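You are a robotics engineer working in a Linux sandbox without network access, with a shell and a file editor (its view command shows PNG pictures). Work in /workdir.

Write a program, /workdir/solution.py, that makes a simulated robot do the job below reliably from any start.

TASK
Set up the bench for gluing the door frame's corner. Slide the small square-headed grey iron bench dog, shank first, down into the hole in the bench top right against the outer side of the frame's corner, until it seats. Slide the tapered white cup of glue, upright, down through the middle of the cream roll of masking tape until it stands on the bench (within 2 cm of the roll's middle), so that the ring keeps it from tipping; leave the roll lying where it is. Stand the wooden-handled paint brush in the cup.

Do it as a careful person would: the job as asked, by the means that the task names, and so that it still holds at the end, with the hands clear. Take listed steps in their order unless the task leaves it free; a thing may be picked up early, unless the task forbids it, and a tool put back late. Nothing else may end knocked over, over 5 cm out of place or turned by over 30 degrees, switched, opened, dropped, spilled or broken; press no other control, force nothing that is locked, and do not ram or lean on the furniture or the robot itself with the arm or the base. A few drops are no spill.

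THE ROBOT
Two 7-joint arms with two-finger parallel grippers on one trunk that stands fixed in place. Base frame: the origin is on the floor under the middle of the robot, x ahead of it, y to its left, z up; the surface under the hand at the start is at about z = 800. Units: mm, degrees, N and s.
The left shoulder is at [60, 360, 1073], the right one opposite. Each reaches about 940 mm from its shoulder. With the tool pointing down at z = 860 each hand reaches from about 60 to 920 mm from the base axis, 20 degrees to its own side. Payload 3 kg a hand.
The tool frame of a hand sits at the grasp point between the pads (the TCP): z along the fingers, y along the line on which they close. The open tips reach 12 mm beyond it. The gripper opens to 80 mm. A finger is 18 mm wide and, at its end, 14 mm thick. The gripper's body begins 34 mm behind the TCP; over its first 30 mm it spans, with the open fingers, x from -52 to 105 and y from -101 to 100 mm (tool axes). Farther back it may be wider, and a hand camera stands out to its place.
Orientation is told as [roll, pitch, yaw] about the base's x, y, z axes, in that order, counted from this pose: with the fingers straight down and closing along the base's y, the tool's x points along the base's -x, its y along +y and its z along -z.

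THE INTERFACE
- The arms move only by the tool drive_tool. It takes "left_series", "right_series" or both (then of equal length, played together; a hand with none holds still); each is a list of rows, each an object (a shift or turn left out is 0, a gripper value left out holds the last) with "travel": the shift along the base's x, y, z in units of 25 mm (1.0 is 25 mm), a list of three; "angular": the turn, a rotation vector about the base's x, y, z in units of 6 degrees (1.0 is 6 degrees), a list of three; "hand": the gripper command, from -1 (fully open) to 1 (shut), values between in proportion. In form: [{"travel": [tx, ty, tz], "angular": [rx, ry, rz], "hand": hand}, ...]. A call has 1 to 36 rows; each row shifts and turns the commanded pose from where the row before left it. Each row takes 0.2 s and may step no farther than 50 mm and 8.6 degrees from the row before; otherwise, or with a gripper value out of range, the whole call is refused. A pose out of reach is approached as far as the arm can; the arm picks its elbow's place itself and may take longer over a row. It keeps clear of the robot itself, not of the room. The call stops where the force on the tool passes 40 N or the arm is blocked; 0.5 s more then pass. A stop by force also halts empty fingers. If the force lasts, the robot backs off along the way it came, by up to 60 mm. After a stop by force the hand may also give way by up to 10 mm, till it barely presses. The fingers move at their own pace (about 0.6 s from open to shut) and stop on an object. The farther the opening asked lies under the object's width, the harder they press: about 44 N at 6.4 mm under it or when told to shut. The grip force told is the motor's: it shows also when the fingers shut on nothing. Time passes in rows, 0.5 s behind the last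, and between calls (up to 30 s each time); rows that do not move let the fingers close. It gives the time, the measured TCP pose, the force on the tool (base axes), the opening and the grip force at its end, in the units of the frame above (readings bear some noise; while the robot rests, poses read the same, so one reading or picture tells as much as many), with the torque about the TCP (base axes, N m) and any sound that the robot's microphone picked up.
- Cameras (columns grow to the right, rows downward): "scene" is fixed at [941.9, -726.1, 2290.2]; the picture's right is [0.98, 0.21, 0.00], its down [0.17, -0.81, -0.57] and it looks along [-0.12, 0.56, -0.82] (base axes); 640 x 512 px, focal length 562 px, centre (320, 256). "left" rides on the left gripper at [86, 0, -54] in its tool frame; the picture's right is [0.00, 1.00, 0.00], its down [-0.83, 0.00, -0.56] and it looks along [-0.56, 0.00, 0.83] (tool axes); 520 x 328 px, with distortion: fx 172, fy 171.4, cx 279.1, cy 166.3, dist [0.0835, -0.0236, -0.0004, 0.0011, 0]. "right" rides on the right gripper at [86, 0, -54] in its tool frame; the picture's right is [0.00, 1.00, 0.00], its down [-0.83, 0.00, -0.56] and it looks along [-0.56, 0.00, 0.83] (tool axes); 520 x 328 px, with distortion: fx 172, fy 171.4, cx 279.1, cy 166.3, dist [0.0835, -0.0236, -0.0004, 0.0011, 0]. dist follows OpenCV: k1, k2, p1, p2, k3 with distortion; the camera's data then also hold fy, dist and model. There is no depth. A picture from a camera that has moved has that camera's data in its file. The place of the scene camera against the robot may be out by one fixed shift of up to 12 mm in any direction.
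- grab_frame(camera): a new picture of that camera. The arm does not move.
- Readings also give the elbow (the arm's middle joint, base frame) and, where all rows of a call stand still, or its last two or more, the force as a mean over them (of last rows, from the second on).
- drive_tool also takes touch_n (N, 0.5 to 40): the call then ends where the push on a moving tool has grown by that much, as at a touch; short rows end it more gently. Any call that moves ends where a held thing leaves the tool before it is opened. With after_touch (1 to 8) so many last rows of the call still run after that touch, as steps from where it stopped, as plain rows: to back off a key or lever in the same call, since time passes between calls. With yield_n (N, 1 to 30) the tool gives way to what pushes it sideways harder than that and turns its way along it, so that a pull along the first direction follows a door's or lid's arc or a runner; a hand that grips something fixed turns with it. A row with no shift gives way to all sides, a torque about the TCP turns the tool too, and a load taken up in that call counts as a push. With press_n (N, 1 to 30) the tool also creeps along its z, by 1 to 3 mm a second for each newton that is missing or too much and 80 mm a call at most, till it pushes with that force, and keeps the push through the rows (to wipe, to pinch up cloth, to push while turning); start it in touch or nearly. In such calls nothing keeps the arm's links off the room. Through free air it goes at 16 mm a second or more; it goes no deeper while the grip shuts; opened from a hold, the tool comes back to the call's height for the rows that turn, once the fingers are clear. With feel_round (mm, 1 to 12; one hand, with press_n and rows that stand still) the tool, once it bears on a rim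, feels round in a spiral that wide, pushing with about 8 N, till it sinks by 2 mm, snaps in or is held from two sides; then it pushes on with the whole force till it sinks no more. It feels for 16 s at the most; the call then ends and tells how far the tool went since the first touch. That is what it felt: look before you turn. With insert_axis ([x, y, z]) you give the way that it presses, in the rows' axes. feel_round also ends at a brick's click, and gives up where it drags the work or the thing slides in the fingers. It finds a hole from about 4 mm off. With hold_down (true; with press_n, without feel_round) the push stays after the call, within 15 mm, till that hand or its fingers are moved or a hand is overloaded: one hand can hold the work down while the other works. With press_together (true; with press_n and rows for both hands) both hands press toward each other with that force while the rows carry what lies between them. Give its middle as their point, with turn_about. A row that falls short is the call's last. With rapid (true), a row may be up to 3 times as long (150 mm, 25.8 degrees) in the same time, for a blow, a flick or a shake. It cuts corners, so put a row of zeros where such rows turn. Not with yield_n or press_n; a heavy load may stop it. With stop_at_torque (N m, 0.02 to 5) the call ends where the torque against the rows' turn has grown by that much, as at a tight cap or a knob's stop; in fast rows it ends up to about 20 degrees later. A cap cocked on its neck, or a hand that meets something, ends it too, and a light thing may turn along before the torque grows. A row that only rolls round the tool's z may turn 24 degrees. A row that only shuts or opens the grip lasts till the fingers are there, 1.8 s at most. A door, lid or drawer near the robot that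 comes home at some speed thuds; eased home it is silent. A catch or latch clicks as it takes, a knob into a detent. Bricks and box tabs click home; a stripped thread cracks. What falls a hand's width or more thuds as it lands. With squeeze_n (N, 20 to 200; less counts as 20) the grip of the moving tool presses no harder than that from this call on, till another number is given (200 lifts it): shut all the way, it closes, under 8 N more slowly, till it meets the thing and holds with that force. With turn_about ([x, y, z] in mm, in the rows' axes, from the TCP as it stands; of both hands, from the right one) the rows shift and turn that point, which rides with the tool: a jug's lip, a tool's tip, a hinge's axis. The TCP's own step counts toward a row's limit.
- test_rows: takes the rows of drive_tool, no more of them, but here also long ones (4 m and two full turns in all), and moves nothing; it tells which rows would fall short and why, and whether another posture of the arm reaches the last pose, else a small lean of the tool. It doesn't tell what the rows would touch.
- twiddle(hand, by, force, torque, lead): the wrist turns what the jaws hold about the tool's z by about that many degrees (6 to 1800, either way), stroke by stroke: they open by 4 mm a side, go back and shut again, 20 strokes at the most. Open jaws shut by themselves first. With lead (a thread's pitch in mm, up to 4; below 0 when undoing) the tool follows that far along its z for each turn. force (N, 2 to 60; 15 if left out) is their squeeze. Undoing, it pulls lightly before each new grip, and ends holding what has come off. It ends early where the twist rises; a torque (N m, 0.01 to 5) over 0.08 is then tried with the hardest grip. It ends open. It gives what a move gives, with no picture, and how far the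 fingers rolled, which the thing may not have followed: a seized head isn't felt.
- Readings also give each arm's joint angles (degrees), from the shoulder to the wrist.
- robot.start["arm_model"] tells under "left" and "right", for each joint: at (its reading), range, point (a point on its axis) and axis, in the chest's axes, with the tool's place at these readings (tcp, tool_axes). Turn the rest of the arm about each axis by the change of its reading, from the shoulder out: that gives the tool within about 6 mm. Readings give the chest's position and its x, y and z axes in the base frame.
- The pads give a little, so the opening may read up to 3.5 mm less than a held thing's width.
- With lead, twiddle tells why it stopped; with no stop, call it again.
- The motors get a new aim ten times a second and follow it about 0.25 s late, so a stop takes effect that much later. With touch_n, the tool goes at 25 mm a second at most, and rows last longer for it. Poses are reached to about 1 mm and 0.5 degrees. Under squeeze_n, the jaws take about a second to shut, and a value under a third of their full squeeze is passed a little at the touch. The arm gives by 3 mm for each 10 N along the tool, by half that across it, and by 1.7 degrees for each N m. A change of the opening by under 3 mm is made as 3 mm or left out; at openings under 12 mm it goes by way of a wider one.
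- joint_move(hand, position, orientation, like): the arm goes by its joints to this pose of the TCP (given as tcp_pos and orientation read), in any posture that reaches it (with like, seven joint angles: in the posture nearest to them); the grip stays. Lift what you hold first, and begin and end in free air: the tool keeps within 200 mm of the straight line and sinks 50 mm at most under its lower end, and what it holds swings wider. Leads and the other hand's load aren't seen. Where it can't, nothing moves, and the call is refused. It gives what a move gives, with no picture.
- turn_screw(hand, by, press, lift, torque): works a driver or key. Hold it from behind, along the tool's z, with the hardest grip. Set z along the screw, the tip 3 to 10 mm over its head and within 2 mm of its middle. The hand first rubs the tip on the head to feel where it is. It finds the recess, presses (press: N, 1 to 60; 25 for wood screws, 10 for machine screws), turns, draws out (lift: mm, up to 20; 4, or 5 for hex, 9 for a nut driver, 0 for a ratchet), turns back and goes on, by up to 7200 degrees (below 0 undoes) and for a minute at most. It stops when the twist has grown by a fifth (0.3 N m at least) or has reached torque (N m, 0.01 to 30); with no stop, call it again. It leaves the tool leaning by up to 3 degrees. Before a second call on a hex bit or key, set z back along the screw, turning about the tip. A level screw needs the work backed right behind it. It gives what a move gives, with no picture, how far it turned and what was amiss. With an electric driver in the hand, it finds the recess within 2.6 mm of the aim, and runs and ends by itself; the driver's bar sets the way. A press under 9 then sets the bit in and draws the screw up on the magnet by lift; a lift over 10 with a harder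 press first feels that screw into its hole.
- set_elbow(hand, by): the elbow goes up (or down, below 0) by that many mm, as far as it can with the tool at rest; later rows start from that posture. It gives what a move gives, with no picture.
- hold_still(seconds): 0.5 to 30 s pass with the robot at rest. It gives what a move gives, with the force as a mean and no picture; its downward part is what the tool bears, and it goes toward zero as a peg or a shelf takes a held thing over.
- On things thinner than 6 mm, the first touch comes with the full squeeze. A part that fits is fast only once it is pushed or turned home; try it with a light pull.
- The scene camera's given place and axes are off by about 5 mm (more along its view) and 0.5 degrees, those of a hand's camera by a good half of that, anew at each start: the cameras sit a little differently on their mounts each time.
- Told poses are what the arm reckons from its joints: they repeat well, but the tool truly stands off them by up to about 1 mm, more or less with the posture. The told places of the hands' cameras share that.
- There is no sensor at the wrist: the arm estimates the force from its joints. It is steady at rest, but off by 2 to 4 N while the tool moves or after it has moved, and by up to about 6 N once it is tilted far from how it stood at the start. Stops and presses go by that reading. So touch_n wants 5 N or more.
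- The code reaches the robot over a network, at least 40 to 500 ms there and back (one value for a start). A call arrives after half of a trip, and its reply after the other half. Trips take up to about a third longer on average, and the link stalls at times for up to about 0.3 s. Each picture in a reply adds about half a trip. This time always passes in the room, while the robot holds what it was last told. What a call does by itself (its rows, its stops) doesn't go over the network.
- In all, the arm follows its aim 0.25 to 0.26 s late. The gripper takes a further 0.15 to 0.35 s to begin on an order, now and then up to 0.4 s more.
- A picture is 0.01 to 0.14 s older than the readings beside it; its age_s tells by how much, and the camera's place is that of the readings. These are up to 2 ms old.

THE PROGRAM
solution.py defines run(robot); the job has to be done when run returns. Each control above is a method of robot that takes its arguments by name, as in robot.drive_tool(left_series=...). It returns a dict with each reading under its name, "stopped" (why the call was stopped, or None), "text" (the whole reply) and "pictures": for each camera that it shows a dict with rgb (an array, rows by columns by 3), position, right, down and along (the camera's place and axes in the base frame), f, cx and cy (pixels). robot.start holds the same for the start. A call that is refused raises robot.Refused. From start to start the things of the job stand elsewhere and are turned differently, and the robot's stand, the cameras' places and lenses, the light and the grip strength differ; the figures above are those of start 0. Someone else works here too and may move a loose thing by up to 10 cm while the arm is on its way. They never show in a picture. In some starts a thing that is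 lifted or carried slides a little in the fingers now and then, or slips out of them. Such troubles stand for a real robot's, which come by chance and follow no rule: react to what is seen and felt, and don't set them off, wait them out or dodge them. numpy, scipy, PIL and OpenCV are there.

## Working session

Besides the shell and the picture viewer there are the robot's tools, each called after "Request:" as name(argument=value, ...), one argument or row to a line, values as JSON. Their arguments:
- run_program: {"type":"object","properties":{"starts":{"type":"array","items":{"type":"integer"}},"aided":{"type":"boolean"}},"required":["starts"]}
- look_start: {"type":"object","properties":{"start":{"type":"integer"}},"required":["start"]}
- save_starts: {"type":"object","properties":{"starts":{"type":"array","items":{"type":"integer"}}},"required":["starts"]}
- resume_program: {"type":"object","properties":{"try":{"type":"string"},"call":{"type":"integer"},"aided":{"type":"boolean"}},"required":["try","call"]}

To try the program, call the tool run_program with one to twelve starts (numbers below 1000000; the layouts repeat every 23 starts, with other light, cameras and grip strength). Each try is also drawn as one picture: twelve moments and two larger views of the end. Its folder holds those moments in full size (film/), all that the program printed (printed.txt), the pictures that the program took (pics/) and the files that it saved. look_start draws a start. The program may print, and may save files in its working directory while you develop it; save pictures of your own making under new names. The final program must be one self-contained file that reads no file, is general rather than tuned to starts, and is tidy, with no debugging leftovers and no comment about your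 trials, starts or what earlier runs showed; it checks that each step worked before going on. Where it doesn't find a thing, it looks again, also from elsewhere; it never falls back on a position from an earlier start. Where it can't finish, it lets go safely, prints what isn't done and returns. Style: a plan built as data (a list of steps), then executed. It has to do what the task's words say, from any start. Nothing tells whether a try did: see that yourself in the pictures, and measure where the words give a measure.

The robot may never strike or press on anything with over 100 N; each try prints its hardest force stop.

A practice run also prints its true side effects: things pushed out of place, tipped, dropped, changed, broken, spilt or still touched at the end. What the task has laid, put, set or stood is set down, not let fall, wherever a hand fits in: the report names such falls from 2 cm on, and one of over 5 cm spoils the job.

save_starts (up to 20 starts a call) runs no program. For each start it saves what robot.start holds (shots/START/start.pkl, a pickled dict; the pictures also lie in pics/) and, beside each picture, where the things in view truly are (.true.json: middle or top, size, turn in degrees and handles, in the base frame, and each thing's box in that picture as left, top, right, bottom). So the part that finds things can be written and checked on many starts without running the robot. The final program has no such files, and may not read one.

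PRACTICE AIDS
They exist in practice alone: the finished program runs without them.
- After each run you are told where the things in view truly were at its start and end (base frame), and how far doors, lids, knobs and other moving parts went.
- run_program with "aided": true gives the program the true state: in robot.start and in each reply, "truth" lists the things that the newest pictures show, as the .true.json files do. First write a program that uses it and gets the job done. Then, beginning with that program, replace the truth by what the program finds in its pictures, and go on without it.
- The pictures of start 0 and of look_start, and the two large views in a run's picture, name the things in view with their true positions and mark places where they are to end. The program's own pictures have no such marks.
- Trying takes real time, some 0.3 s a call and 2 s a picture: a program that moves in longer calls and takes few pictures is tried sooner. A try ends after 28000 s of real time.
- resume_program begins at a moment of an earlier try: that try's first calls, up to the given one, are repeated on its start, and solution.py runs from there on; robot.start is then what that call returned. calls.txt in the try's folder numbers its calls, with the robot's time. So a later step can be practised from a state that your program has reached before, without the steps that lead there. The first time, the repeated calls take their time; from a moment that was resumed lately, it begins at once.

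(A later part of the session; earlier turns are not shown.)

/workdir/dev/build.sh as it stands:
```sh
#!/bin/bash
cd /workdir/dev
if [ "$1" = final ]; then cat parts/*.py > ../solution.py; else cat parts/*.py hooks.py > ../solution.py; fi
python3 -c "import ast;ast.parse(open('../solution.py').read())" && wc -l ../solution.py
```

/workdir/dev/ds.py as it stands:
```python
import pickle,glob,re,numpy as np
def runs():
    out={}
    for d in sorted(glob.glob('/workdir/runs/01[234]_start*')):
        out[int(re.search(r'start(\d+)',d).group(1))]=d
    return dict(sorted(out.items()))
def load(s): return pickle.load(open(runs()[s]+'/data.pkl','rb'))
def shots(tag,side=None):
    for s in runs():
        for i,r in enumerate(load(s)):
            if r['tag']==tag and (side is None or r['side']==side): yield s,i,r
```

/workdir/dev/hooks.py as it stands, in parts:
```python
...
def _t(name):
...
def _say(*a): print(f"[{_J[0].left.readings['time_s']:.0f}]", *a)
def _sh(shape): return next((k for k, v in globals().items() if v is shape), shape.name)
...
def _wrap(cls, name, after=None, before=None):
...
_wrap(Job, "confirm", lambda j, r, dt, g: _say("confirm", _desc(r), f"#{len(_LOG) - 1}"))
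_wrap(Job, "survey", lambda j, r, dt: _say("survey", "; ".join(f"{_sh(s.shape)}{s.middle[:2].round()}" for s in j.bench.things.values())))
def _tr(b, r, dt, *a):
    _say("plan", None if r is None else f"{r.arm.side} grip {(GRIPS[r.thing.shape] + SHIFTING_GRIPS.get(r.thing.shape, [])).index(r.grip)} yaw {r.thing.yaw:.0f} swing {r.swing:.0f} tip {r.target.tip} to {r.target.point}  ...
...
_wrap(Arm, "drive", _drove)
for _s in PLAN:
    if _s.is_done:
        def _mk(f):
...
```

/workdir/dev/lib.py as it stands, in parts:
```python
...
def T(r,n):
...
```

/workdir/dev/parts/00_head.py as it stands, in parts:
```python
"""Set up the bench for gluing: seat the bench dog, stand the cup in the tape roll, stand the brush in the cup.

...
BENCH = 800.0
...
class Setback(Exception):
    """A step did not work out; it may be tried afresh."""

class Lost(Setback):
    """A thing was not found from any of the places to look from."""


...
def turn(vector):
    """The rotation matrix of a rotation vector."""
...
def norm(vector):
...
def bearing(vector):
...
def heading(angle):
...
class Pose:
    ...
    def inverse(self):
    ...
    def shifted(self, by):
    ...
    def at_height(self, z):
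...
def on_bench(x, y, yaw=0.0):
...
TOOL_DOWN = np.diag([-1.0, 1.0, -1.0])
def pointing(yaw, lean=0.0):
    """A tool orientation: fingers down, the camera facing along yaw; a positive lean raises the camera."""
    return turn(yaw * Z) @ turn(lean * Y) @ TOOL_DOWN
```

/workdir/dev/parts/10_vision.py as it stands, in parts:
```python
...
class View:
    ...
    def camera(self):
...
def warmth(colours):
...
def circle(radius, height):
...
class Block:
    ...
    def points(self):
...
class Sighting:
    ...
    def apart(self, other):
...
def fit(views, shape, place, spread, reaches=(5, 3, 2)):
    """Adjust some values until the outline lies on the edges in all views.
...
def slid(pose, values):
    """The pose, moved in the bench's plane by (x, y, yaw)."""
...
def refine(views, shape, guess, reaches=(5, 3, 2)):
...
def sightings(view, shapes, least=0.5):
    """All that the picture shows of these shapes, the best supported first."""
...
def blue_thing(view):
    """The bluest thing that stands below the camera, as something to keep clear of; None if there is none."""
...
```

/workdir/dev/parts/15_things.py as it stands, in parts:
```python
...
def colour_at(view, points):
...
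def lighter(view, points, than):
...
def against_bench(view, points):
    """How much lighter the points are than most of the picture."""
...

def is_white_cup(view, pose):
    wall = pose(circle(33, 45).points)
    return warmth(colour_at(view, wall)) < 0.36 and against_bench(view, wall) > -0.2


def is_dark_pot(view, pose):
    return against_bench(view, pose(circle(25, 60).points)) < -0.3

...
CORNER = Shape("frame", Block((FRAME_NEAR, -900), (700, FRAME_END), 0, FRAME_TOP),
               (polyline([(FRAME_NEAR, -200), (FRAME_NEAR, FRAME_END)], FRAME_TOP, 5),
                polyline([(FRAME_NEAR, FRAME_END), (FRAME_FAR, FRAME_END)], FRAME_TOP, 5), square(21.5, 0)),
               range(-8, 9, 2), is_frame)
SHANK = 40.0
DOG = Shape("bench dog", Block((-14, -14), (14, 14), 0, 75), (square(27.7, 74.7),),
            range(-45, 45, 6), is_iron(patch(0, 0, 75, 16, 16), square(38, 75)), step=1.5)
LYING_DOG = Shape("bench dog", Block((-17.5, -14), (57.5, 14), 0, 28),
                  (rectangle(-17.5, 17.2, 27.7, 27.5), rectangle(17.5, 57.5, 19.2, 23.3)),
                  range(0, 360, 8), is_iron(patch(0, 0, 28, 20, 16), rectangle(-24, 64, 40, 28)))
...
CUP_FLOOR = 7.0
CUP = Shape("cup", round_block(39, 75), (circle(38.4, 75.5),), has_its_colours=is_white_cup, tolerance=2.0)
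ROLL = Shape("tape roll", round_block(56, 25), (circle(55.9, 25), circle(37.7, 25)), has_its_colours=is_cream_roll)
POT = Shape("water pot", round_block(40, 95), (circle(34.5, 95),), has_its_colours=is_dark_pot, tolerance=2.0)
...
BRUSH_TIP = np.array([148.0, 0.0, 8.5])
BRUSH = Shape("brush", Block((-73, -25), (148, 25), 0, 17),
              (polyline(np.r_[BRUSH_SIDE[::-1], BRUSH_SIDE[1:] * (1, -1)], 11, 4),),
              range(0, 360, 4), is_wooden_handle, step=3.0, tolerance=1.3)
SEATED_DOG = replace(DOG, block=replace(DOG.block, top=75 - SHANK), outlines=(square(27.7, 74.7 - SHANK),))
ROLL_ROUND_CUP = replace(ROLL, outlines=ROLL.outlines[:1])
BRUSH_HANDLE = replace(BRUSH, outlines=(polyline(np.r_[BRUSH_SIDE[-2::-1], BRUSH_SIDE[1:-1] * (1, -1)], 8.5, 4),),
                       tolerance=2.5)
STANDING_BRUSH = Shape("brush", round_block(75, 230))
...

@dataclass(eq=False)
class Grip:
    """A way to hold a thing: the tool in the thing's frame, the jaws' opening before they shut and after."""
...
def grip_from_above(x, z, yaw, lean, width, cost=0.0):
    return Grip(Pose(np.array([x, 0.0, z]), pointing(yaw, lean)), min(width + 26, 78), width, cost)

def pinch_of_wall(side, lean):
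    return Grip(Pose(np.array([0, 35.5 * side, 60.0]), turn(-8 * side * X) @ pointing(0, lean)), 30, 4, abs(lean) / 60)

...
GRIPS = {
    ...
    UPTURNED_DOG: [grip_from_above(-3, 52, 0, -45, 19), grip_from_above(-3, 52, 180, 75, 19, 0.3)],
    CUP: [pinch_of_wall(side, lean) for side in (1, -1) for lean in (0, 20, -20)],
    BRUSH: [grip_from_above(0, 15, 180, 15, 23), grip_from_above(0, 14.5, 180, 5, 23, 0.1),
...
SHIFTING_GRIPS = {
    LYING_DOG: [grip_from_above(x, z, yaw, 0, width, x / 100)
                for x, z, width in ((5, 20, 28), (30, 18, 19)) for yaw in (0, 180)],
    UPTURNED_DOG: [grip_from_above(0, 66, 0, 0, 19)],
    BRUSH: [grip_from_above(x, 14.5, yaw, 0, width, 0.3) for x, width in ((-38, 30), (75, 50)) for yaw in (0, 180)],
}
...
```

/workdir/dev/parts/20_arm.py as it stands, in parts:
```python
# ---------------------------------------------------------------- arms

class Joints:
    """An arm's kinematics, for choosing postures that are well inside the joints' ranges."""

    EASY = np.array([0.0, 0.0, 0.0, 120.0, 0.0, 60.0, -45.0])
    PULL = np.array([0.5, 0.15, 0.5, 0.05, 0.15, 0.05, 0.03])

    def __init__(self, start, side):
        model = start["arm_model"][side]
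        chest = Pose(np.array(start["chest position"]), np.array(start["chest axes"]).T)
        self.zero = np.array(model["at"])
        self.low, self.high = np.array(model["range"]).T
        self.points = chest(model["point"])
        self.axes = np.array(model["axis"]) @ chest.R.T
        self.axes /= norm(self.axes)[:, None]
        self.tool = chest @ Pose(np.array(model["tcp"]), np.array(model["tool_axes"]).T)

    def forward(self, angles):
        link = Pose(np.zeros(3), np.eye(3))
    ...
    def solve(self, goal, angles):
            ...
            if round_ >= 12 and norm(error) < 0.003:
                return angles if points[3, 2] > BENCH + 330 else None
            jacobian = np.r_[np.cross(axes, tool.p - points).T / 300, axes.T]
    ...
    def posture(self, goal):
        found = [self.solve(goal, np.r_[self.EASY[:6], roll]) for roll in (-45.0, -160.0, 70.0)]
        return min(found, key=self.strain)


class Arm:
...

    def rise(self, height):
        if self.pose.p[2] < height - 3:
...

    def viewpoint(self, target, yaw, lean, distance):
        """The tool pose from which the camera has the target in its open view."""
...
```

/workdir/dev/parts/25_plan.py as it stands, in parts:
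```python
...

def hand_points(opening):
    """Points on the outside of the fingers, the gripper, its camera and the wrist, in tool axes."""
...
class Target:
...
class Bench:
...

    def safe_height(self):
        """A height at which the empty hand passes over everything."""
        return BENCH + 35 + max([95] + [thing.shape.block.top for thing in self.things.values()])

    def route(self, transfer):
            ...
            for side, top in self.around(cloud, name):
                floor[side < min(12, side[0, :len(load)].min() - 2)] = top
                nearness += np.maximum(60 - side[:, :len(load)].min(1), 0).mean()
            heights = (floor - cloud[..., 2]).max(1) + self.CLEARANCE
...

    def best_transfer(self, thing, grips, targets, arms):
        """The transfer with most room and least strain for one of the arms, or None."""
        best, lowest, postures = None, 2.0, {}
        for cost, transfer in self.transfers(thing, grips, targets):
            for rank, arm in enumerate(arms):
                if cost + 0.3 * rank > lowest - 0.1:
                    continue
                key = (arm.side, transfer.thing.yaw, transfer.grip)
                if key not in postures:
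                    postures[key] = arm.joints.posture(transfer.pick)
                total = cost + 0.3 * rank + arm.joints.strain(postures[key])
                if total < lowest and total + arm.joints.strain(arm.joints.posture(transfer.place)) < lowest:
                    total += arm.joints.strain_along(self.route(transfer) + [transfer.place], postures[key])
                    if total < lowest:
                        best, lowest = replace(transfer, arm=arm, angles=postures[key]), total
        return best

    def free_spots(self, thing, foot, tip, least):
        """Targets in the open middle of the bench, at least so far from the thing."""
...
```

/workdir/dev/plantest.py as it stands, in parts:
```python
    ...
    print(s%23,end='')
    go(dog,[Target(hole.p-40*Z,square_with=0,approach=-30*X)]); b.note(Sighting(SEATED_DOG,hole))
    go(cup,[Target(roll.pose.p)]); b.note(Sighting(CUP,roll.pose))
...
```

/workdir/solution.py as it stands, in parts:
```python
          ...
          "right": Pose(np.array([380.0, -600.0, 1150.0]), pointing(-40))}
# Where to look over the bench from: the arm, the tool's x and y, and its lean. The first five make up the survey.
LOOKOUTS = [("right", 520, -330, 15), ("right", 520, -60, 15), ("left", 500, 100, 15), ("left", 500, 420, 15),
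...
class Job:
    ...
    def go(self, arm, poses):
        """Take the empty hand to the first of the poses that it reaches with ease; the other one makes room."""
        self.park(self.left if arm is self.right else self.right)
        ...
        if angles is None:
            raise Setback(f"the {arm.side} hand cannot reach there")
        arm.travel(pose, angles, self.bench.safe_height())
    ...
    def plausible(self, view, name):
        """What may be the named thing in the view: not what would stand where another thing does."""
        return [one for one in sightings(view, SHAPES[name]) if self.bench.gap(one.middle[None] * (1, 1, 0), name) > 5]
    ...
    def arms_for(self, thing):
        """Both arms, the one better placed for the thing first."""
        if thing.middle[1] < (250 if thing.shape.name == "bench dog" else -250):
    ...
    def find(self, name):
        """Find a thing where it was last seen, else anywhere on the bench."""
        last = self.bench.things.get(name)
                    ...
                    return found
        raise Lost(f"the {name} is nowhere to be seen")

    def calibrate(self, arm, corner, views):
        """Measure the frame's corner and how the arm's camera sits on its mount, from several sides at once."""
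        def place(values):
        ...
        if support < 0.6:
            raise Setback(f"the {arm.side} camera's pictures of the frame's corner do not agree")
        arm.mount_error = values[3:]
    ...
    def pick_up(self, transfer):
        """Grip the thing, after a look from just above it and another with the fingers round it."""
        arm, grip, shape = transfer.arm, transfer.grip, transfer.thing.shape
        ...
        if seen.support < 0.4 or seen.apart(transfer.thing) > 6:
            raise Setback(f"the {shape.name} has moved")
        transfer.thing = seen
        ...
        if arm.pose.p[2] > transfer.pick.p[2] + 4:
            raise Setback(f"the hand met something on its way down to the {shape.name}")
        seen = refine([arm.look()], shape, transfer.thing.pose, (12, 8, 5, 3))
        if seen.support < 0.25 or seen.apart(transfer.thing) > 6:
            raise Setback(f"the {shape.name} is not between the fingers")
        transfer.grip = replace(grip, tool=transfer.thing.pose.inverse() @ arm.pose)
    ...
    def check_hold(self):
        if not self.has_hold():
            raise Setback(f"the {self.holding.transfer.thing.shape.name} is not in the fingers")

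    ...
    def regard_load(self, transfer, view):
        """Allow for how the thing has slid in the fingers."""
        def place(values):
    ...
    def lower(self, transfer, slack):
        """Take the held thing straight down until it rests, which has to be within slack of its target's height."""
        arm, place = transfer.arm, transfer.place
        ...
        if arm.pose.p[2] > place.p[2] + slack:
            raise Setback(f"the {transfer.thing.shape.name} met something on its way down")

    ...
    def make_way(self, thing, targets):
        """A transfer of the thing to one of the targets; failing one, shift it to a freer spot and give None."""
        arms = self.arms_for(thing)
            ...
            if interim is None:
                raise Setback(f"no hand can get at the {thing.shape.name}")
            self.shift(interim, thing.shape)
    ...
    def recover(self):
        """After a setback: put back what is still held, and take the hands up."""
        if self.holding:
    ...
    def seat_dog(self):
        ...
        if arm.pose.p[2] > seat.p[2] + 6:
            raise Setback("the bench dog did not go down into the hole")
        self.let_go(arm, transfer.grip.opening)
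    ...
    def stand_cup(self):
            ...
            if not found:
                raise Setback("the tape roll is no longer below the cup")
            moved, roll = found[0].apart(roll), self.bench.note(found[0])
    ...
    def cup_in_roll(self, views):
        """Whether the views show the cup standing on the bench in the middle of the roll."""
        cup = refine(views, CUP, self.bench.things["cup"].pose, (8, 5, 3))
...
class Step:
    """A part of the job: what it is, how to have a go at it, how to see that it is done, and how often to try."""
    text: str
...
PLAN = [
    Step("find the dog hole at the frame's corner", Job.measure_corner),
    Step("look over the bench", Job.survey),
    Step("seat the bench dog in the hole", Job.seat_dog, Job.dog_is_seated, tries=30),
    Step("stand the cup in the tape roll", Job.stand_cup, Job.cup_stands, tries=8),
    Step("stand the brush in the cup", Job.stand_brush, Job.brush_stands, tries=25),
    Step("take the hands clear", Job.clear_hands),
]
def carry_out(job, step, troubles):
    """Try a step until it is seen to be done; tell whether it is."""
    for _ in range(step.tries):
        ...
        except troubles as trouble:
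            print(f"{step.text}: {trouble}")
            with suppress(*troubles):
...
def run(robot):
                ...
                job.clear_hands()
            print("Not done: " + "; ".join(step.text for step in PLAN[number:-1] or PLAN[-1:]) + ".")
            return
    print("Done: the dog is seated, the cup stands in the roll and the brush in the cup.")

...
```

```bash
cd /workdir/dev; python3 - <<'E'
import re
def sub(path, old, new, count=1):
    s=open(path).read(); assert old in s, (path, old[:60]); open(path,'w').write(s.replace(old,new,count))
P='parts/15_things.py'
sub(P,'''def is_white_cup(view, pose):
    wall = pose(circle(33, 45).points)
    return warmth(colour_at(view, wall)) < 0.36 and against_bench(view, wall) > -0.2
''','''def is_white_cup(view, pose):
    """White below the rim, and as white farther down wherever the outer wall hides the glue."""
    wall, glue, eye = pose(circle(36, 62).points), circle(20, 32).points, pose.inverse()(view.camera.p)
    hidden = glue[norm((glue + (eye - glue) * (75 - 32) / (eye[2] - 32))[:, :2]) > 42]
    return (warmth(colour_at(view, wall)) < 0.36 and against_bench(view, wall) > 0.12
            and (len(hidden) < 12 or lighter(view, pose(hidden), wall) > -0.3))
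''')
sub(P,'''    return Grip(Pose(np.array([0, 35.5 * side, 60.0]), turn(-8 * side * X) @ pointing(0, lean)), 30, 4, abs(lean) / 60)''',
'''    at = np.array([0, 35.5 * side, 60 + (lean / 20) ** 2])
    return Grip(Pose(at, turn(-8 * side * X) @ pointing(0, lean)), 30, 4, abs(lean) / 60)''')
sub(P,"for lean in (0, 20, -20)],","for lean in (0, 20, -20, -35)],")
sub(P,'''                for x, z, width in ((5, 20, 28), (30, 18, 19)) for yaw in (0, 180)],''',
'''                for x, z, width in ((5, 20, 28), (30, 18, 19)) for yaw in (0, 180)]
    + [grip_from_above(20, 17, yaw, 0, 75, 0.8) for yaw in (90, -90)],''')
sub(P,"min(width + 26, 78)","min(width + 26, 80)")
s=open(P).read(); open(P,'w').write(s.rstrip()+"\n\n\n")

P='parts/20_arm.py'
sub(P,'''# ---------------------------------------------------------------- arms
''','''# ---------------------------------------------------------------- arms

def hand_points(opening):
    """Points on the outside of the fingers, the gripper, its camera and the wrist, in tool axes."""
    def box(xs, ys, zs):
        return [(x, side * y, z) for x in xs for y in ys for z in zs for side in (-1, 1)]
    jaw = opening / 2
    return np.array(box((-9, 9), (jaw, jaw + 14), (12, -5)) + box((-9, 9), (jaw + 26,), (-28,))
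                    + box((-22, 22), (12, 42, 72, 102), (-34,)) + box((-52, 78, 108), (15,), (-50, -85))
                    + box((-45, 45), (15, 45), (-110, -180, -260)))


def raised(pose, level):
    """The tool pose, raised as far as it takes to have all of the hand above a level."""
    return pose.shifted(max(level - pose(hand_points(80))[:, 2].min(), 0) * Z)

''')
s=open(P).read(); a=s.index("    def rise(self"); b=s.index("    def viewpoint(")
s=s[:a]+'''    def rise(self, level):
        if raised(self.pose, level).p[2] > self.pose.p[2] + 3:
            self.move(raised(self.pose, level))

    def within_easy_reach(self, pose):
        outward = (pose.p - self.joints.points[1]) * (1, 1, 0)
        return pose.shifted(-outward * max(1 - 650 / norm(outward), 0))

    def travel(self, goal, angles, level):
        """Take the empty hand to the goal, into the posture given, by a way that is all above the level."""
        self.rise(level)
        if np.abs(angles - self.read("joint angles")).max() < 35:
            self.move(raised(goal, level), goal)
            return
        start, end = (self.within_easy_reach(raised(pose, level + 90)) for pose in (self.pose, goal))
        self.move(start)
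        orientation = Rotation.from_matrix(end.R @ TOOL_DOWN).as_euler("xyz", degrees=True)
        self.readings.update(self.robot.joint_move(hand=self.side, position=end.p.tolist(),
                                                   orientation=orientation.tolist(), like=angles.tolist()))
        self.move(raised(goal, level), goal)

'''+s[b:]
open(P,'w').write(s)

P='parts/25_plan.py'
s=open(P).read(); a=s.index("def hand_points"); b=s.index("@dataclass(eq=False)\nclass Target"); open(P,'w').write(s[:a]+s[b:])
sub(P,'''    def safe_height(self):
        """A height at which the empty hand passes over everything."""
        return BENCH + 35 + max([95] + [thing.shape.block.top for thing in self.things.values()])
''','''    def is_near(self, name, other):
        return {name, other} <= set(self.things) and norm((self.things[name].pose.p - self.things[other].pose.p)) < 70

    def safe_level(self):
        """A height that is well above everything."""
        return BENCH + 25 + max([POT.block.top] + [thing.shape.block.top for thing in self.things.values()])
''')
sub(P,'''                floor[side < min(12, side[0, :len(load)].min() - 2)] = top
''','''                floor = np.maximum(floor, top * (side < min(12, side[0, :len(load)].min() - 2)))
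''')
s=open(P).read(); a=s.index("    def best_transfer"); b=s.index("    def free_spots")
s=s[:a]+'''    def best_transfer(self, thing, grips, targets, arms):
        """The transfer with most room and least strain for one of the arms, or None."""
        best, lowest = None, 2.0
        for cost, transfer in self.transfers(thing, grips, targets):
            for rank, arm in enumerate(arms):
                joints, total = arm.joints, cost + 0.3 * rank
                if total > lowest - 0.1 or total + joints.strain(joints.posture(transfer.place)) > lowest:
                    continue
                angles = joints.posture(transfer.pick)
                total += joints.strain(angles)
                if total < lowest:
                    total += joints.strain_along(self.route(transfer) + [transfer.place], angles)
                if total < lowest:
                    best, lowest = replace(transfer, arm=arm, angles=angles), total
        return best

'''+s[b:]
open(P,'w').write(s)
P='parts/20_arm.py'
sub(P,'''        found = [self.solve(goal, np.r_[self.EASY[:6], roll]) for roll in (-45.0, -160.0, 70.0)]
        return min(found, key=self.strain)
''','''        """The easiest joint angles for a tool pose, or None."""
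        key = tuple(np.r_[goal.p, 100 * goal.R.ravel()].round())
        if key not in self.postures:
            found = [self.solve(goal, np.r_[self.EASY[:6], roll]) for roll in (-45.0, -160.0, 70.0)]
            self.postures[key] = min(found, key=self.strain)
        return self.postures[key]
''')
sub(P,'''np.array(model["tool_axes"]).T)
''','''np.array(model["tool_axes"]).T)
        self.postures = {}
''')
sub('parts/00_head.py','''@ TOOL_DOWN


''','''@ TOOL_DOWN

''')
E
cat > parts/30_task.py <<'E'

# ---------------------------------------------------------------- the job

PARKED = {"left": Pose(np.array([380.0, 680.0, 1150.0]), pointing(45)),
          "right": Pose(np.array([380.0, -600.0, 1150.0]), pointing(-40))}
# Where to look over the bench from: the arm, the tool's x and y, and its lean. The first five make up the survey.
LOOKOUTS = [("left", 720, 330, 0), ("left", 500, 420, 15), ("left", 500, 100, 15), ("right", 520, -60, 15),
            ("right", 520, -330, 15), ("right", 400, -150, 25), ("right", 400, -450, 25), ("left", 400, 250, 25),
            ("left", 420, 540, 25), ("left", 740, 100, 0), ("left", 700, 540, 0)]


def best_attested(found):
    """The sightings, those first that are well supported and borne out by others."""
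    def evidence(one):
        return sum(other.support ** 3 for other in found if other.shape is one.shape and other.apart(one) < 15)
    return sorted(found, key=lambda one: (-evidence(one), -one.support))


class Job:
    def __init__(self, robot):
        readings = dict(robot.start)
        self.left, self.right = (Arm(robot, side, readings) for side in ("left", "right"))
        self.bench = Bench()
        self.holding = None

    # ------------------------------------------------------------ looking

    def go(self, arm, poses):
        """Take the empty hand to the first of the poses that it reaches with ease; the other one makes room."""
        options = []
        for pose in poses:
            angles = arm.joints.posture(pose)
            options.append((arm.joints.strain(angles), pose, angles))
            if options[-1][0] < 0.2:
                break
        _, pose, angles = min(options, key=lambda option: option[0])
        if angles is None:
            raise OutOfReach(f"the {arm.side} hand cannot reach there")
        self.park(self.left if arm is self.right else self.right)
        arm.travel(pose, angles, self.bench.safe_level())

    def park(self, arm):
        if not self.is_parked(arm):
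            arm.travel(PARKED[arm.side], arm.joints.posture(PARKED[arm.side]), self.bench.safe_level())

    def is_parked(self, arm):
        return norm(arm.pose.p - PARKED[arm.side].p) < 10

    def look_at(self, arm, point, distance, yaw=0, leans=(0, 15, 30, -15, 45, -30, -45)):
        poses = (arm.viewpoint(point, yaw + extra, lean, distance) for extra in (0, -15, 15) for lean in leans)
        self.go(arm, (raised(pose, self.bench.safe_level()) for pose in poses))
        return arm.look()

    def look_out(self, side, x, y, lean):
        arm = getattr(self, side)
        self.go(arm, [raised(Pose(np.array([x, y, BENCH + 280]), pointing(0, lean)), self.bench.safe_level())])
        return arm.look()

    def plausible(self, view, name):
        """What may be the named thing in the view: not what would stand where another thing does."""
        return [one for one in sightings(view, SHAPES[name]) if self.bench.gap(one.middle[None] * (1, 1, 0), name) > 5]

    def keep_track(self, view, but):
        """Follow the other things that the view shows have been moved; tell whether there are any."""
        moved = False
        for name in ("cup", "tape roll"):
            known = self.bench.things.get(name)
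            if known and name != but and refine([view], known.shape, known.pose).support < 0.35:
                for one in self.plausible(view, name)[:1]:
                    if one.support > 0.75 and 15 < one.apart(known) < 130:
                        moved = self.bench.note(one)
        return bool(moved)

    def arms_for(self, thing):
        """Both arms, the one better placed for the thing first."""
        if thing.middle[1] < (250 if thing.shape.name == "bench dog" else -250):
            return self.right, self.left
        return self.left, self.right

    def confirm(self, guess):
        """Look closely from one side and the other until two pictures agree on the thing, or give None."""
        name, earlier = guess.shape.name, []
        for shift in (-55, 55, -80, 80):
            try:
                view = self.look_at(self.arms_for(guess)[0], guess.middle + shift * Y, 260 if name == "brush" else 210)
            except OutOfReach:
                continue
            found = [one for one in sightings(view, SHAPES[name]) if one.apart(guess) < 220]
            agreed = [refine([view, other_view], one.shape, one.pose)
                      for one in found for other_view, other in earlier
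                      if other.shape is one.shape and one.apart(other) < 5
                      and norm(view.camera.p - other_view.camera.p) > 70]
            best = max(agreed, key=lambda one: one.support, default=None)
            if best and best.support > 0.6:
                self.bench.note(best)
                self.keep_track(view, name)
                return best
            earlier += [(view, one) for one in found]
            promising = max((one for _, one in earlier), key=lambda one: one.support, default=None)
            if promising and promising.support > 0.72:
                guess = promising
            elif shift > 0:
                break
        return None

    def find(self, name):
        """Find a thing where it was last seen, else anywhere on the bench."""
        last = self.bench.things.get(name)
        if last and (found := self.confirm(last)):
            return found
        near = last.middle[:2] if last else np.array([600, 0])
        lookouts = sorted(LOOKOUTS, key=lambda lookout: norm(near - lookout[1:3]))
        guesses, tried = [], []
        for lookout in lookouts:
            guesses += self.plausible(self.look_out(*lookout), name)
            for guess in best_attested(guesses):
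                worth_it = guess.support > 0.8 or (lookout is lookouts[-1] and len(tried) < 5)
                if worth_it and all(guess.apart(other) > 40 for other in tried):
                    tried.append(guess)
                    if found := self.confirm(guess):
                        return found
        raise Lost(f"the {name} is nowhere to be seen")

    def calibrate(self, arm, corner, views):
        """Measure the frame's corner and how the arm's camera sits on its mount, from several sides at once."""
        def place(values):
            for view in views:
                view.mount_error = values[3:]
            return slid(corner.pose, values)

        views = views + [self.look_at(arm, corner.pose.p + 20 * Y, 210, yaw, (-10, 0, -25)) for yaw in (-45, 0, 45)]
        values, support = fit(views, CORNER, place, np.array([10, 10, 1, 3, 3, 4, 0.3, 0.3, 0.3]), (10, 6, 3, 2))
        if support < 0.6:
            raise Setback(f"the {arm.side} camera's pictures of the frame's corner do not agree")
        arm.mount_error = values[3:]
        return Sighting(CORNER, place(values), support)

    # ------------------------------------------------------------ handling

    def pick_up(self, transfer):
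        """Grip the thing, after a look from just above it and another with the fingers round it."""
        arm, grip, shape = transfer.arm, transfer.grip, transfer.thing.shape
        self.park(self.left if arm is self.right else self.right)
        hover = transfer.pick.at_height(max(transfer.pick.p[2], BENCH + shape.block.top, BENCH + 45) + 40)
        arm.travel(hover, transfer.angles, self.bench.safe_level())
        arm.grip(grip.opening)
        view = arm.look()
        seen = refine([view], shape, transfer.thing.pose, (8, 5, 3))
        if seen.support < 0.4 or seen.apart(transfer.thing) > 6:
            raise Setback(f"the {shape.name} has moved")
        if self.keep_track(view, shape.name):
            raise Setback(f"something near the {shape.name} has moved")
        transfer.thing = seen
        arm.move(transfer.pick.at_height(hover.p[2]))
        arm.feel(transfer.pick, speed=25)
        if arm.pose.p[2] > transfer.pick.p[2] + 4:
            raise Setback(f"the hand met something on its way down to the {shape.name}")
        seen = refine([arm.look()], shape, transfer.thing.pose, (12, 8, 5, 3))
        if seen.support < 0.25 or seen.apart(transfer.thing) > 6:
            raise Setback(f"the {shape.name} is not between the fingers")
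        transfer.grip = replace(grip, tool=transfer.thing.pose.inverse() @ arm.pose)
        arm.grip(0)
        self.holding = Holding(transfer, [])
        self.check_hold()

    def has_hold(self):
        transfer = self.holding.transfer
        return abs(transfer.arm.opening - transfer.grip.width) < min(4, 0.6 * transfer.grip.width)

    def check_hold(self):
        if not self.has_hold():
            raise Setback(f"the {self.holding.transfer.thing.shape.name} is not in the fingers")

    def carry(self, transfer):
        self.holding.trail = self.bench.route(transfer)
        transfer.arm.move(*self.holding.trail, speed=110, spin=35)
        self.check_hold()

    def regard_load(self, transfer, view):
        """Allow for how the thing has slid in the fingers."""
        def place(values):
            return view.tool @ Pose(values[:3], turn((pitch + values[3]) * Y)) @ transfer.grip.tool.inverse()

        fits = []
        for pitch in (0, -5, 5, -10, 10):
            values, support = fit([view], transfer.thing.shape, place, np.array([3, 1, 2, 3]), (10, 6, 3))
            fits.append((support - abs(pitch + values[3]) / 100, place(values)))
        support, pose = max(fits, key=lambda one: one[0])
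        if support > 0.35:
            transfer.grip = replace(transfer.grip, tool=pose.inverse() @ view.tool)

    def lower(self, transfer, slack):
        """Take the held thing straight down until it rests, which has to be within slack of its target's height."""
        arm, place = transfer.arm, transfer.place
        arm.move(place.at_height(arm.pose.p[2]), speed=60)
        if not arm.feel(place.shifted(7 * Z)):
            arm.feel(place.shifted(-slack * Z), speed=6)
        self.check_hold()
        if arm.pose.p[2] > place.p[2] + slack:
            raise Setback(f"the {transfer.thing.shape.name} met something on its way down")

    def let_go(self, opening, rests_as):
        """Open the fingers, and note where the thing now rests."""
        self.holding.transfer.arm.grip(opening)
        self.holding = None
        self.bench.note(rests_as)

    def shift(self, transfer, shape):
        """Put a thing down on a free spot, where it will rest in the shape given."""
        self.pick_up(transfer)
        self.carry(transfer)
        self.lower(transfer, 8)
        rest = on_bench(*transfer.target.point[:2], transfer.thing.yaw + transfer.swing)
        self.let_go(transfer.grip.opening, Sighting(shape, rest))
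        transfer.arm.rise(self.bench.safe_level())

    def make_way(self, thing, targets):
        """A transfer of the thing to one of the targets; failing one, shift it to a freer spot and give None."""
        arms = self.arms_for(thing)
        transfer = self.bench.best_transfer(thing, GRIPS[thing.shape], targets, arms)
        if transfer is None:
            grips = GRIPS[thing.shape] + SHIFTING_GRIPS.get(thing.shape, [])
            interim = self.bench.best_transfer(thing, grips, self.bench.free_spots(thing, (0, 0, 0), 0, 50), arms)
            if interim is None:
                raise Setback(f"no hand can get at the {thing.shape.name}")
            self.shift(interim, thing.shape)
        return transfer

    def recover(self):
        """After a setback: put back what is still held, and take the hands up."""
        if self.holding:
            transfer, trail = self.holding.transfer, self.holding.trail
            arm, thing = transfer.arm, transfer.thing
            arm.drive([{}] * 4)
            if self.has_hold() and trail:
                reached = int(np.argmin([norm((pose.p - arm.pose.p)[:2]) for pose in trail]))
                arm.drive(arm.rows([arm.pose.at_height(trail[reached].p[2])] + trail[reached::-1], 110, 35))
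                if self.has_hold():
                    arm.feel(transfer.pick.shifted(-5 * Z), speed=12)
            below = thing.pose.shifted((arm.pose.p - transfer.pick.p) * (1, 1, 0))
            self.let_go(transfer.grip.opening, replace(thing, pose=below))
        for arm in (self.left, self.right):
            arm.rise(self.bench.safe_level())

    # ------------------------------------------------------------ the steps and their checks

    def measure_corner(self):
        for lookout in LOOKOUTS[3:7]:
            view = self.look_out(*lookout)
            for corner in sightings(view, [CORNER], 0.65)[:1]:
                corner = self.calibrate(self.right, corner, [view])
                self.calibrate(self.left, corner, [])
                self.bench.note(corner)
                return

    def corner_is_known(self):
        return "frame" in self.bench.things

    def survey(self):
        views = [self.look_out(*lookout) for lookout in LOOKOUTS[:5]]
        if blue := blue_thing(views[-1]):
            self.bench.note(blue)
        for name in SHAPES:
            for one in best_attested([one for view in views for one in self.plausible(view, name)])[:1]:
                self.bench.note(one)
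        for name in ("tape roll", "cup", "brush"):
            if name not in self.bench.things:
                self.find(name)

    def things_are_known(self):
        return {"tape roll", "cup", "brush"} <= set(self.bench.things)

    def seat_dog(self):
        dog = self.find("bench dog")
        if dog.shape is not DOG:
            foot, rests_as = ((57.5, 0, 14), DOG) if dog.shape is LYING_DOG else ((14, 0, 17.5), LYING_DOG)
            if transfer := self.make_way(dog, self.bench.free_spots(dog, foot, 90, 0)):
                self.shift(transfer, rests_as)
            return
        corner = self.bench.things["frame"]
        hole = Target(corner.pose.p - SHANK * Z, square_with=corner.yaw, approach=corner.pose.R @ (-18 * X))
        transfer = self.make_way(dog, [hole])
        if transfer is None:
            return
        self.pick_up(transfer)
        self.carry(transfer)
        arm, seat = transfer.arm, transfer.place
        over_hole = seat.shifted((SHANK + 7) * Z)
        arm.move(over_hole.shifted(hole.approach), over_hole, speed=50)
        arm.move(over_hole)
        if not arm.feel(seat.shifted((SHANK - 6) * Z), speed=8):
            arm.feel(seat.shifted(2 * Z))
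        if arm.pose.p[2] > seat.p[2] + 6:
            arm.drive([{}] * 5, press_n=10, feel_round=6, insert_axis=[0, 0, -1])
        if arm.pose.p[2] < seat.p[2] + SHANK - 8:
            arm.feel(arm.pose.at_height(seat.p[2] - 6), speed=8, force=10)
        self.check_hold()
        if arm.pose.p[2] > seat.p[2] + 6:
            raise Setback("the bench dog did not go down into the hole")
        self.let_go(transfer.grip.opening, Sighting(SEATED_DOG, corner.pose))
        arm.rise(self.bench.safe_level())

    def dog_is_seated(self):
        if not self.bench.is_near("bench dog", "frame"):
            return False
        corner = self.bench.things["frame"]
        views = [self.look_at(self.right, corner.pose.p + 35 * Z, 170, yaw, (0, -15)) for yaw in (-30, 30)]
        dog = refine(views, SEATED_DOG, corner.pose)
        if dog.support < 0.6 or norm(dog.pose.p - corner.pose.p) > 3:
            return False
        self.bench.note(dog)
        return True

    def stand_cup(self):
        roll = self.find("tape roll")
        transfer = self.make_way(self.find("cup"), [Target(roll.pose.p)])
        if transfer is None:
            return
        self.pick_up(transfer)
        self.carry(transfer)
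        arm = transfer.arm
        for _ in range(5):
            view = arm.look()
            found = [refine([view], ROLL, roll.pose)]
            if found[0].support < 0.4:
                found = [one for one in sightings(view, [ROLL], 0.4) if one.apart(roll) < 140]
            if not found:
                raise Setback("the tape roll is no longer below the cup")
            moved, roll = found[0].apart(roll), self.bench.note(found[0])
            transfer.target = Target(roll.pose.p)
            if moved < 4:
                break
            arm.move(transfer.place.at_height(arm.pose.p[2]), speed=80)
        self.regard_load(transfer, view)
        self.lower(transfer, 8)
        self.let_go(24, Sighting(CUP, roll.pose))
        arm.rise(self.bench.safe_level())

    def cup_in_roll(self, views):
        """Whether the views show the cup standing on the bench in the middle of the roll."""
        cup = refine(views, CUP, self.bench.things["cup"].pose, (8, 5, 3))
        roll = refine(views, ROLL_ROUND_CUP, cup.pose, (8, 5, 3))
        if cup.support < 0.55 or roll.support < 0.4 or cup.apart(roll) > 12:
            return False
        self.bench.note(cup)
        self.bench.note(replace(roll, shape=ROLL))
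        return True

    def cup_stands(self):
        if not self.bench.is_near("cup", "tape roll"):
            return False
        middle = self.bench.things["tape roll"].middle
        return self.cup_in_roll([self.look_at(self.left, middle + shift * Y, 240) for shift in (-55, 55)])

    def stand_brush(self):
        brush = self.find("brush")
        cup = self.bench.things["cup"]
        transfer = self.make_way(brush, [Target(cup.pose.p + CUP_FLOOR * Z, BRUSH_TIP, tip=90)])
        if transfer is None:
            return
        self.pick_up(transfer)
        self.carry(transfer)
        arm = transfer.arm
        self.regard_load(transfer, arm.look())
        self.lower(transfer, 14)
        back = -heading(bearing(arm.pose.R @ Z))
        tip = (arm.pose @ transfer.grip.tool.inverse())(BRUSH_TIP)
        lean = Pose(tip + Z, turn(11 * np.cross(Z, back))) @ Pose(-tip, np.eye(3))
        arm.feel(lean @ arm.pose)
        self.let_go(60, Sighting(STANDING_BRUSH, cup.pose))
        arm.move(arm.pose.shifted(30 * back), speed=40)
        arm.move(arm.pose.shifted(60 * back + 30 * Z), speed=100)
        arm.rise(self.bench.safe_level())

    def brush_stands(self):
        if not self.bench.is_near("brush", "cup"):
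            return False
        cup = self.bench.things["cup"]
        self.bench.note(Sighting(STANDING_BRUSH, cup.pose))
        views = [self.look_at(self.left, cup.pose.p + 90 * Z + shift * Y, 300) for shift in (-90, 90)]
        upright = turn(90 * Y)

        def place(values):
            R = turn((yaw + values[0]) * Z) @ turn(values[1] * X + (18 + values[2]) * Y) @ upright
            return Pose(cup.pose.p + (values[3], values[4], CUP_FLOOR) - R @ BRUSH_TIP, R)

        supports = []
        for yaw in range(0, 360, 15):
            supports.append(fit(views, BRUSH_HANDLE, place, np.array([8, 4, 4, 4, 4]), (8, 4, 2))[1])
        if max(supports) > 0.45:
            return self.cup_in_roll(views)
        self.bench.note(Sighting(BRUSH, cup.pose))
        return False

    def clear_hands(self):
        for arm in (self.left, self.right):
            self.park(arm)

    def hands_are_clear(self):
        return self.is_parked(self.left) and self.is_parked(self.right)


@dataclass
class Step:
    """A part of the job: what it is, how to have a go at it, how to see that it is done, and how often to try."""
    text: str
    act: Callable
    is_done: Callable
    tries: int = 3


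PLAN = [
    Step("find the dog hole at the frame's corner", Job.measure_corner, Job.corner_is_known),
    Step("look over the bench", Job.survey, Job.things_are_known),
    Step("seat the bench dog in the hole", Job.seat_dog, Job.dog_is_seated, tries=30),
    Step("stand the cup in the tape roll", Job.stand_cup, Job.cup_stands, tries=8),
    Step("stand the brush in the cup", Job.stand_brush, Job.brush_stands, tries=25),
    Step("take the hands clear", Job.clear_hands, Job.hands_are_clear),
]


def carry_out(job, step, troubles):
    """Try a step until it is seen to be done; tell whether it is."""
    for _ in range(step.tries):
        lost = False
        try:
            step.act(job)
        except troubles as trouble:
            print(f"{step.text}: {trouble}")
            lost = isinstance(trouble, Lost)
            with suppress(*troubles):
                job.recover()
        with suppress(*troubles):
            if step.is_done(job):
                return True
        if lost:
            break
    return False


def run(robot):
    job, troubles = Job(robot), (Setback, robot.Refused)
    for number, step in enumerate(PLAN):
        if not carry_out(job, step, troubles):
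            with suppress(*troubles):
                job.clear_hands()
            print("Not done: " + "; ".join(step.text for step in PLAN[number:-1] or PLAN[-1:]) + ".")
            return
    print("Done: the dog is seated, the cup stands in the roll and the brush in the cup.")
E
python3 - <<'E'
def sub(path, old, new, count=1):
    s=open(path).read(); assert old in s, (path, old[:60]); open(path,'w').write(s.replace(old,new,count))
sub('/workdir/dev/parts/00_head.py','''class Lost(Setback):''','''class OutOfReach(Setback):
    """No posture of the arm reaches a pose."""


class Lost(Setback):''')
H='/workdir/dev/hooks.py'
sub(H,'''_wrap(Job, "survey", lambda j, r, dt: _say("survey", "; ".join(f"{_sh(s.shape)}{s.middle[:2].round()}" for s in j.bench.things.values())))
''','''_wrap(Job, "survey", lambda j, r, dt: _say("survey", "; ".join(f"{_sh(s.shape)}{s.middle[:2].round()}{s.support:.2f}" + ("" if _t(k) is None or k == "frame" else f"/{norm(s.middle[:2] - _t(k)[:2]):.0f}") for k, s in j.bench.things.items())))
PLAN[1].act = Job.survey
''')
sub(H,'''for _s in PLAN:
    if _s.is_done:''','''for _s in PLAN[2:5]:
    if _s.is_done:''')
E
sed -i 's/approach=-30\*X/approach=-18*X/' plantest.py; python3 plantest.py; ./build.sh
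```

```text
1   h dog r g0 y-17 sw17 st0.0/0.0 h28 0.1s   cup l g0 y60 sw0 st0.0/0.0 h53 0.5s   brush l g0 y-45 sw0 st0.0/0.1 h236 0.1s
2   h dog r g0 y25 sw-25 st0.0/0.0 h28 0.1s   cup l g0 y0 sw0 st0.0/0.0 h53 0.2s   brush l g1 y-146 sw60 st0.0/0.0 h236 0.6s
3   h dog r g0 y8 sw-8 st0.0/0.0 h28 0.1s   cup l g4 y60 sw0 st0.0/0.0 h53 0.6s   brush NONE 1.6s   brush r g2 y107 sw0 st0.0/0.0 h28 4.8s
4   h dog r g0 y-42 sw42 st0.0/0.0 h28 0.1s   cup l g0 y0 sw0 st0.0/0.0 h53 0.2s   brush l g0 y29 sw-120 st0.4/0.5 h236 1.8s
5   h dog r g0 y-36 sw36 st0.0/0.0 h28 0.1s   cup l g0 y0 sw0 st0.0/0.0 h53 0.2s   brush l g0 y-43 sw0 st0.0/0.0 h236 0.1s
6   h dog r g0 y34 sw-34 st0.0/0.0 h28 0.1s   cup NONE 4.8s   brush l g0 y-71 sw30 st0.0/0.0 h236 0.2s
7   h dog r g0 y-0 sw0 st0.0/0.0 h28 0.1s   cup l g0 y0 sw0 st0.0/0.0 h53 0.2s   brush l g0 y-62 sw0 st0.0/0.0 h236 0.1s
8   h dog r g0 y-2 sw2 st0.0/0.0 h28 0.1s   cup l g4 y0 sw0 st0.0/0.0 h53 0.3s   brush l g0 y-49 sw0 st0.0/0.0 h236 0.1s
9   h dog r g0 y41 sw-41 st0.0/0.0 h28 0.1s   cup l g4 y0 sw0 st0.0/0.0 h53 0.3s   brush l g2 y-76 sw-30 st0.0/0.0 h236 1.1s
10   h dog r g0 y-3 sw3 st0.0/0.0 h28 0.1s   cup l g4 y0 sw-30 st0.0/0.0 h53 1.7s   brush l g0 y-35 sw0 st0.0/0.0 h236 0.1s
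11   h dog r g0 y26 sw-26 st0.0/0.0 h28 0.1s   cup l g4 y0 sw0 st0.0/0.0 h53 0.3s   brush l g0 y-34 sw0 st0.0/0.0 h236 0.1s
12   h dog r g0 y-40 sw40 st0.0/0.0 h28 0.1s   cup l g0 y0 sw0 st0.0/0.0 h53 0.2s   brush l g0 y-116 sw30 st0.0/0.0 h236 0.1s
13   h dog r g0 y27 sw-27 st0.0/0.0 h28 0.1s   cup l g4 y30 sw0 st0.1/0.0 h53 0.4s   brush l g0 y-55 sw0 st0.4/0.6 h236 1.7s
14   h dog r g0 y36 sw-36 st0.0/0.0 h28 0.1s   cup l g0 y30 sw0 st0.0/0.0 h53 0.4s   brush l g1 y-151 sw90 st0.3/0.2 h236 1.5s
15   h dog r g0 y30 sw-30 st0.0/0.0 h28 0.1s   cup l g4 y0 sw0 st0.0/0.0 h53 0.3s   brush l g2 y-82 sw-30 st0.0/0.0 h236 1.1s
16   h dog r g0 y-45 sw45 st0.0/0.0 h28 0.1s   cup l g0 y0 sw0 st0.0/0.0 h53 0.2s   brush l g0 y-64 sw0 st0.0/0.0 h236 0.1s
17   h dog r g0 y-4 sw4 st0.0/0.0 h28 0.1s   cup l g0 y0 sw0 st0.0/0.0 h53 0.2s   brush l g0 y-95 sw0 st0.0/0.0 h236 0.1s
18   h dog r g0 y7 sw-7 st0.0/0.0 h28 0.1s   cup l g0 y30 sw0 st0.0/0.0 h53 0.4s   brush l g0 y-114 sw60 st0.0/0.0 h236 0.3s
19   h dog r g0 y-3 sw3 st0.0/0.0 h28 0.1s   cup l g0 y0 sw0 st0.0/0.0 h53 0.2s   brush l g0 y-101 sw0 st0.0/0.0 h236 0.1s
20   h dog r g0 y-9 sw9 st0.0/0.0 h28 0.1s   cup l g4 y30 sw0 st0.0/0.0 h53 0.4s   brush l g2 y-29 sw-60 st0.0/0.0 h236 1.4s
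21   h dog r g0 y-3 sw3 st0.0/0.0 h28 0.1s   cup l g4 y30 sw-30 st0.0/0.0 h53 1.0s   brush l g0 y60 sw-150 st0.0/0.0 h236 0.8s
22   h dog r g0 y-7 sw7 st0.0/0.0 h28 0.1s   cup l g0 y0 sw0 st0.0/0.0 h53 0.2s   brush NONE 1.7s   brush r g0 y125 sw0 st0.0/0.0 h28 0.6s
0   h dog r g0 y21 sw-21 st0.0/0.0 h28 0.1s   cup l g0 y0 sw0 st0.0/0.0 h53 0.2s   brush l g0 y-6 sw-30 st0.0/0.1 h236 0.1s
1346 ../solution.py
```

```bash
cd /workdir/dev; cat > t10.py <<'E'
from lib import *
import pickle,sys
np.set_printoptions(precision=1,suppress=True,linewidth=200)
class Rb: pass
s=29
rb=Rb(); rb.start=pickle.load(open(f'../shots/{s%23}/start.pkl','rb')); job=Job(rb); J=job.left.joints
c=T(ds.load(s)[-1],'masking tape'); 
def f(q): return 'x' if q is None else f'{J.strain(q):.1f}/{q[3]:.0f}'
for dz in (0,53):
  for lean in (0,-20,-35,-45):
    print(dz,lean,[f(J.posture((on_bench(*c[:2],yaw)@pinch_of_wall(side,lean).tool).shifted(dz*Z))) for side in (1,-1) for yaw in range(-90,91,30)])
b=job.bench; b.note(Sighting(ROLL,on_bench(*c[:2]))); b.note(Sighting(POT,on_bench(648+292,570)))
for lean in (0,-20,-35,-45): print(lean,b.gap((on_bench(*c[:2],0)@pinch_of_wall(1,lean).tool)(hand_points(30))))
print(J.points[:4])
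E
python3 t10.py | sed 's/np.float64//g'
```

```text
0 0 ['x', 'x', 'x', 'x', 'x', 'x', 'x', 'x', 'x', 'x', 'x', 'x', 'x', 'x']
0 -20 ['x', 'x', 'x', 'x', 'x', 'x', 'x', 'x', 'x', 'x', 'x', 'x', 'x', 'x']
0 -35 ['x', 'x', 'x', 'x', 'x', 'x', 'x', 'x', 'x', 'x', 'x', 'x', 'x', 'x']
0 -45 ['x', 'x', 'x', 'x', 'x', 'x', 'x', 'x', 'x', 'x', 'x', 'x', 'x', 'x']
53 0 ['x', 'x', 'x', 'x', 'x', 'x', 'x', 'x', 'x', 'x', 'x', 'x', 'x', 'x']
53 -20 ['x', 'x', 'x', 'x', 'x', 'x', 'x', 'x', 'x', 'x', 'x', 'x', 'x', 'x']
53 -35 ['x', 'x', 'x', 'x', '0.0/53', 'x', 'x', 'x', 'x', '0.0/53', 'x', 'x', 'x', 'x']
53 -45 ['x', 'x', 'x', '0.0/56', '0.0/59', 'x', 'x', 'x', '0.0/52', '0.0/60', 'x', 'x', 'x', 'x']
0 19.080763247259256
-20 17.749184269385296
-35 19.18036884820367
-45 21.321749473564978
[[  60.   359.9 1073. ]
 [  60.   359.9 1073. ]
 [ -86.2  366.7 1353.1]
 [ -13.5  358.7 1391.2]]
```

```bash
cd /workdir/dev; sed -i 's/points\[3, 2\] > BENCH + 330/points[3, 2] > BENCH + 240/' parts/20_arm.py; python3 t10.py | sed 's/np.float64//g' | head -8; python3 plantest.py | grep -E "^(6|3|22|10|1) "; ./build.sh
```

```text
0 0 ['x', 'x', 'x', 'x', 'x', 'x', 'x', 'x', 'x', 'x', 'x', 'x', 'x', 'x']
0 -20 ['x', 'x', 'x', 'x', 'x', 'x', 'x', 'x', 'x', 'x', 'x', 'x', 'x', 'x']
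0 -35 ['x', 'x', 'x', '0.4/39', '0.0/50', 'x', 'x', 'x', '0.2/43', '0.1/49', 'x', 'x', 'x', 'x']
0 -45 ['x', 'x', 'x', '0.0/51', '0.0/55', 'x', 'x', 'x', '0.1/48', '0.0/56', '0.3/42', 'x', 'x', 'x']
53 0 ['x', 'x', 'x', 'x', 'x', 'x', 'x', 'x', 'x', 'x', 'x', 'x', 'x', 'x']
53 -20 ['x', 'x', 'x', 'x', 'x', 'x', 'x', 'x', 'x', 'x', 'x', 'x', 'x', 'x']
53 -35 ['x', 'x', 'x', '0.2/45', '0.0/53', 'x', 'x', 'x', '0.1/46', '0.0/53', 'x', 'x', 'x', 'x']
53 -45 ['x', 'x', 'x', '0.0/56', '0.0/59', '0.9/32', 'x', 'x', '0.0/52', '0.0/60', '0.1/48', 'x', 'x', 'x']
1   h dog r g0 y-17 sw17 st0.0/0.0 h28 0.1s   cup l g0 y60 sw0 st0.0/0.0 h53 0.4s   brush l g0 y-45 sw0 st0.0/0.1 h236 0.1s
3   h dog r g0 y8 sw-8 st0.0/0.0 h28 0.1s   cup l g4 y60 sw0 st0.0/0.0 h53 0.5s   brush NONE 1.6s   brush r g2 y107 sw0 st0.0/0.0 h28 4.8s
6   h dog r g0 y34 sw-34 st0.0/0.0 h28 0.1s   cup l g7 y174 sw120 st0.0/0.3 h53 5.9s   brush l g0 y-71 sw30 st0.0/0.0 h236 0.2s
10   h dog r g0 y-3 sw3 st0.0/0.0 h28 0.1s   cup l g4 y0 sw-30 st0.0/0.0 h53 1.7s   brush l g0 y-35 sw0 st0.0/0.0 h236 0.1s
22   h dog r g0 y-7 sw7 st0.0/0.0 h28 0.1s   cup l g0 y0 sw0 st0.0/0.0 h53 0.2s   brush NONE 1.8s   brush r g0 y125 sw0 st0.0/0.0 h28 0.6s
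1346 ../solution.py
```

```bash
cd /workdir/dev; ./build.sh
```

```text
1346 ../solution.py
```

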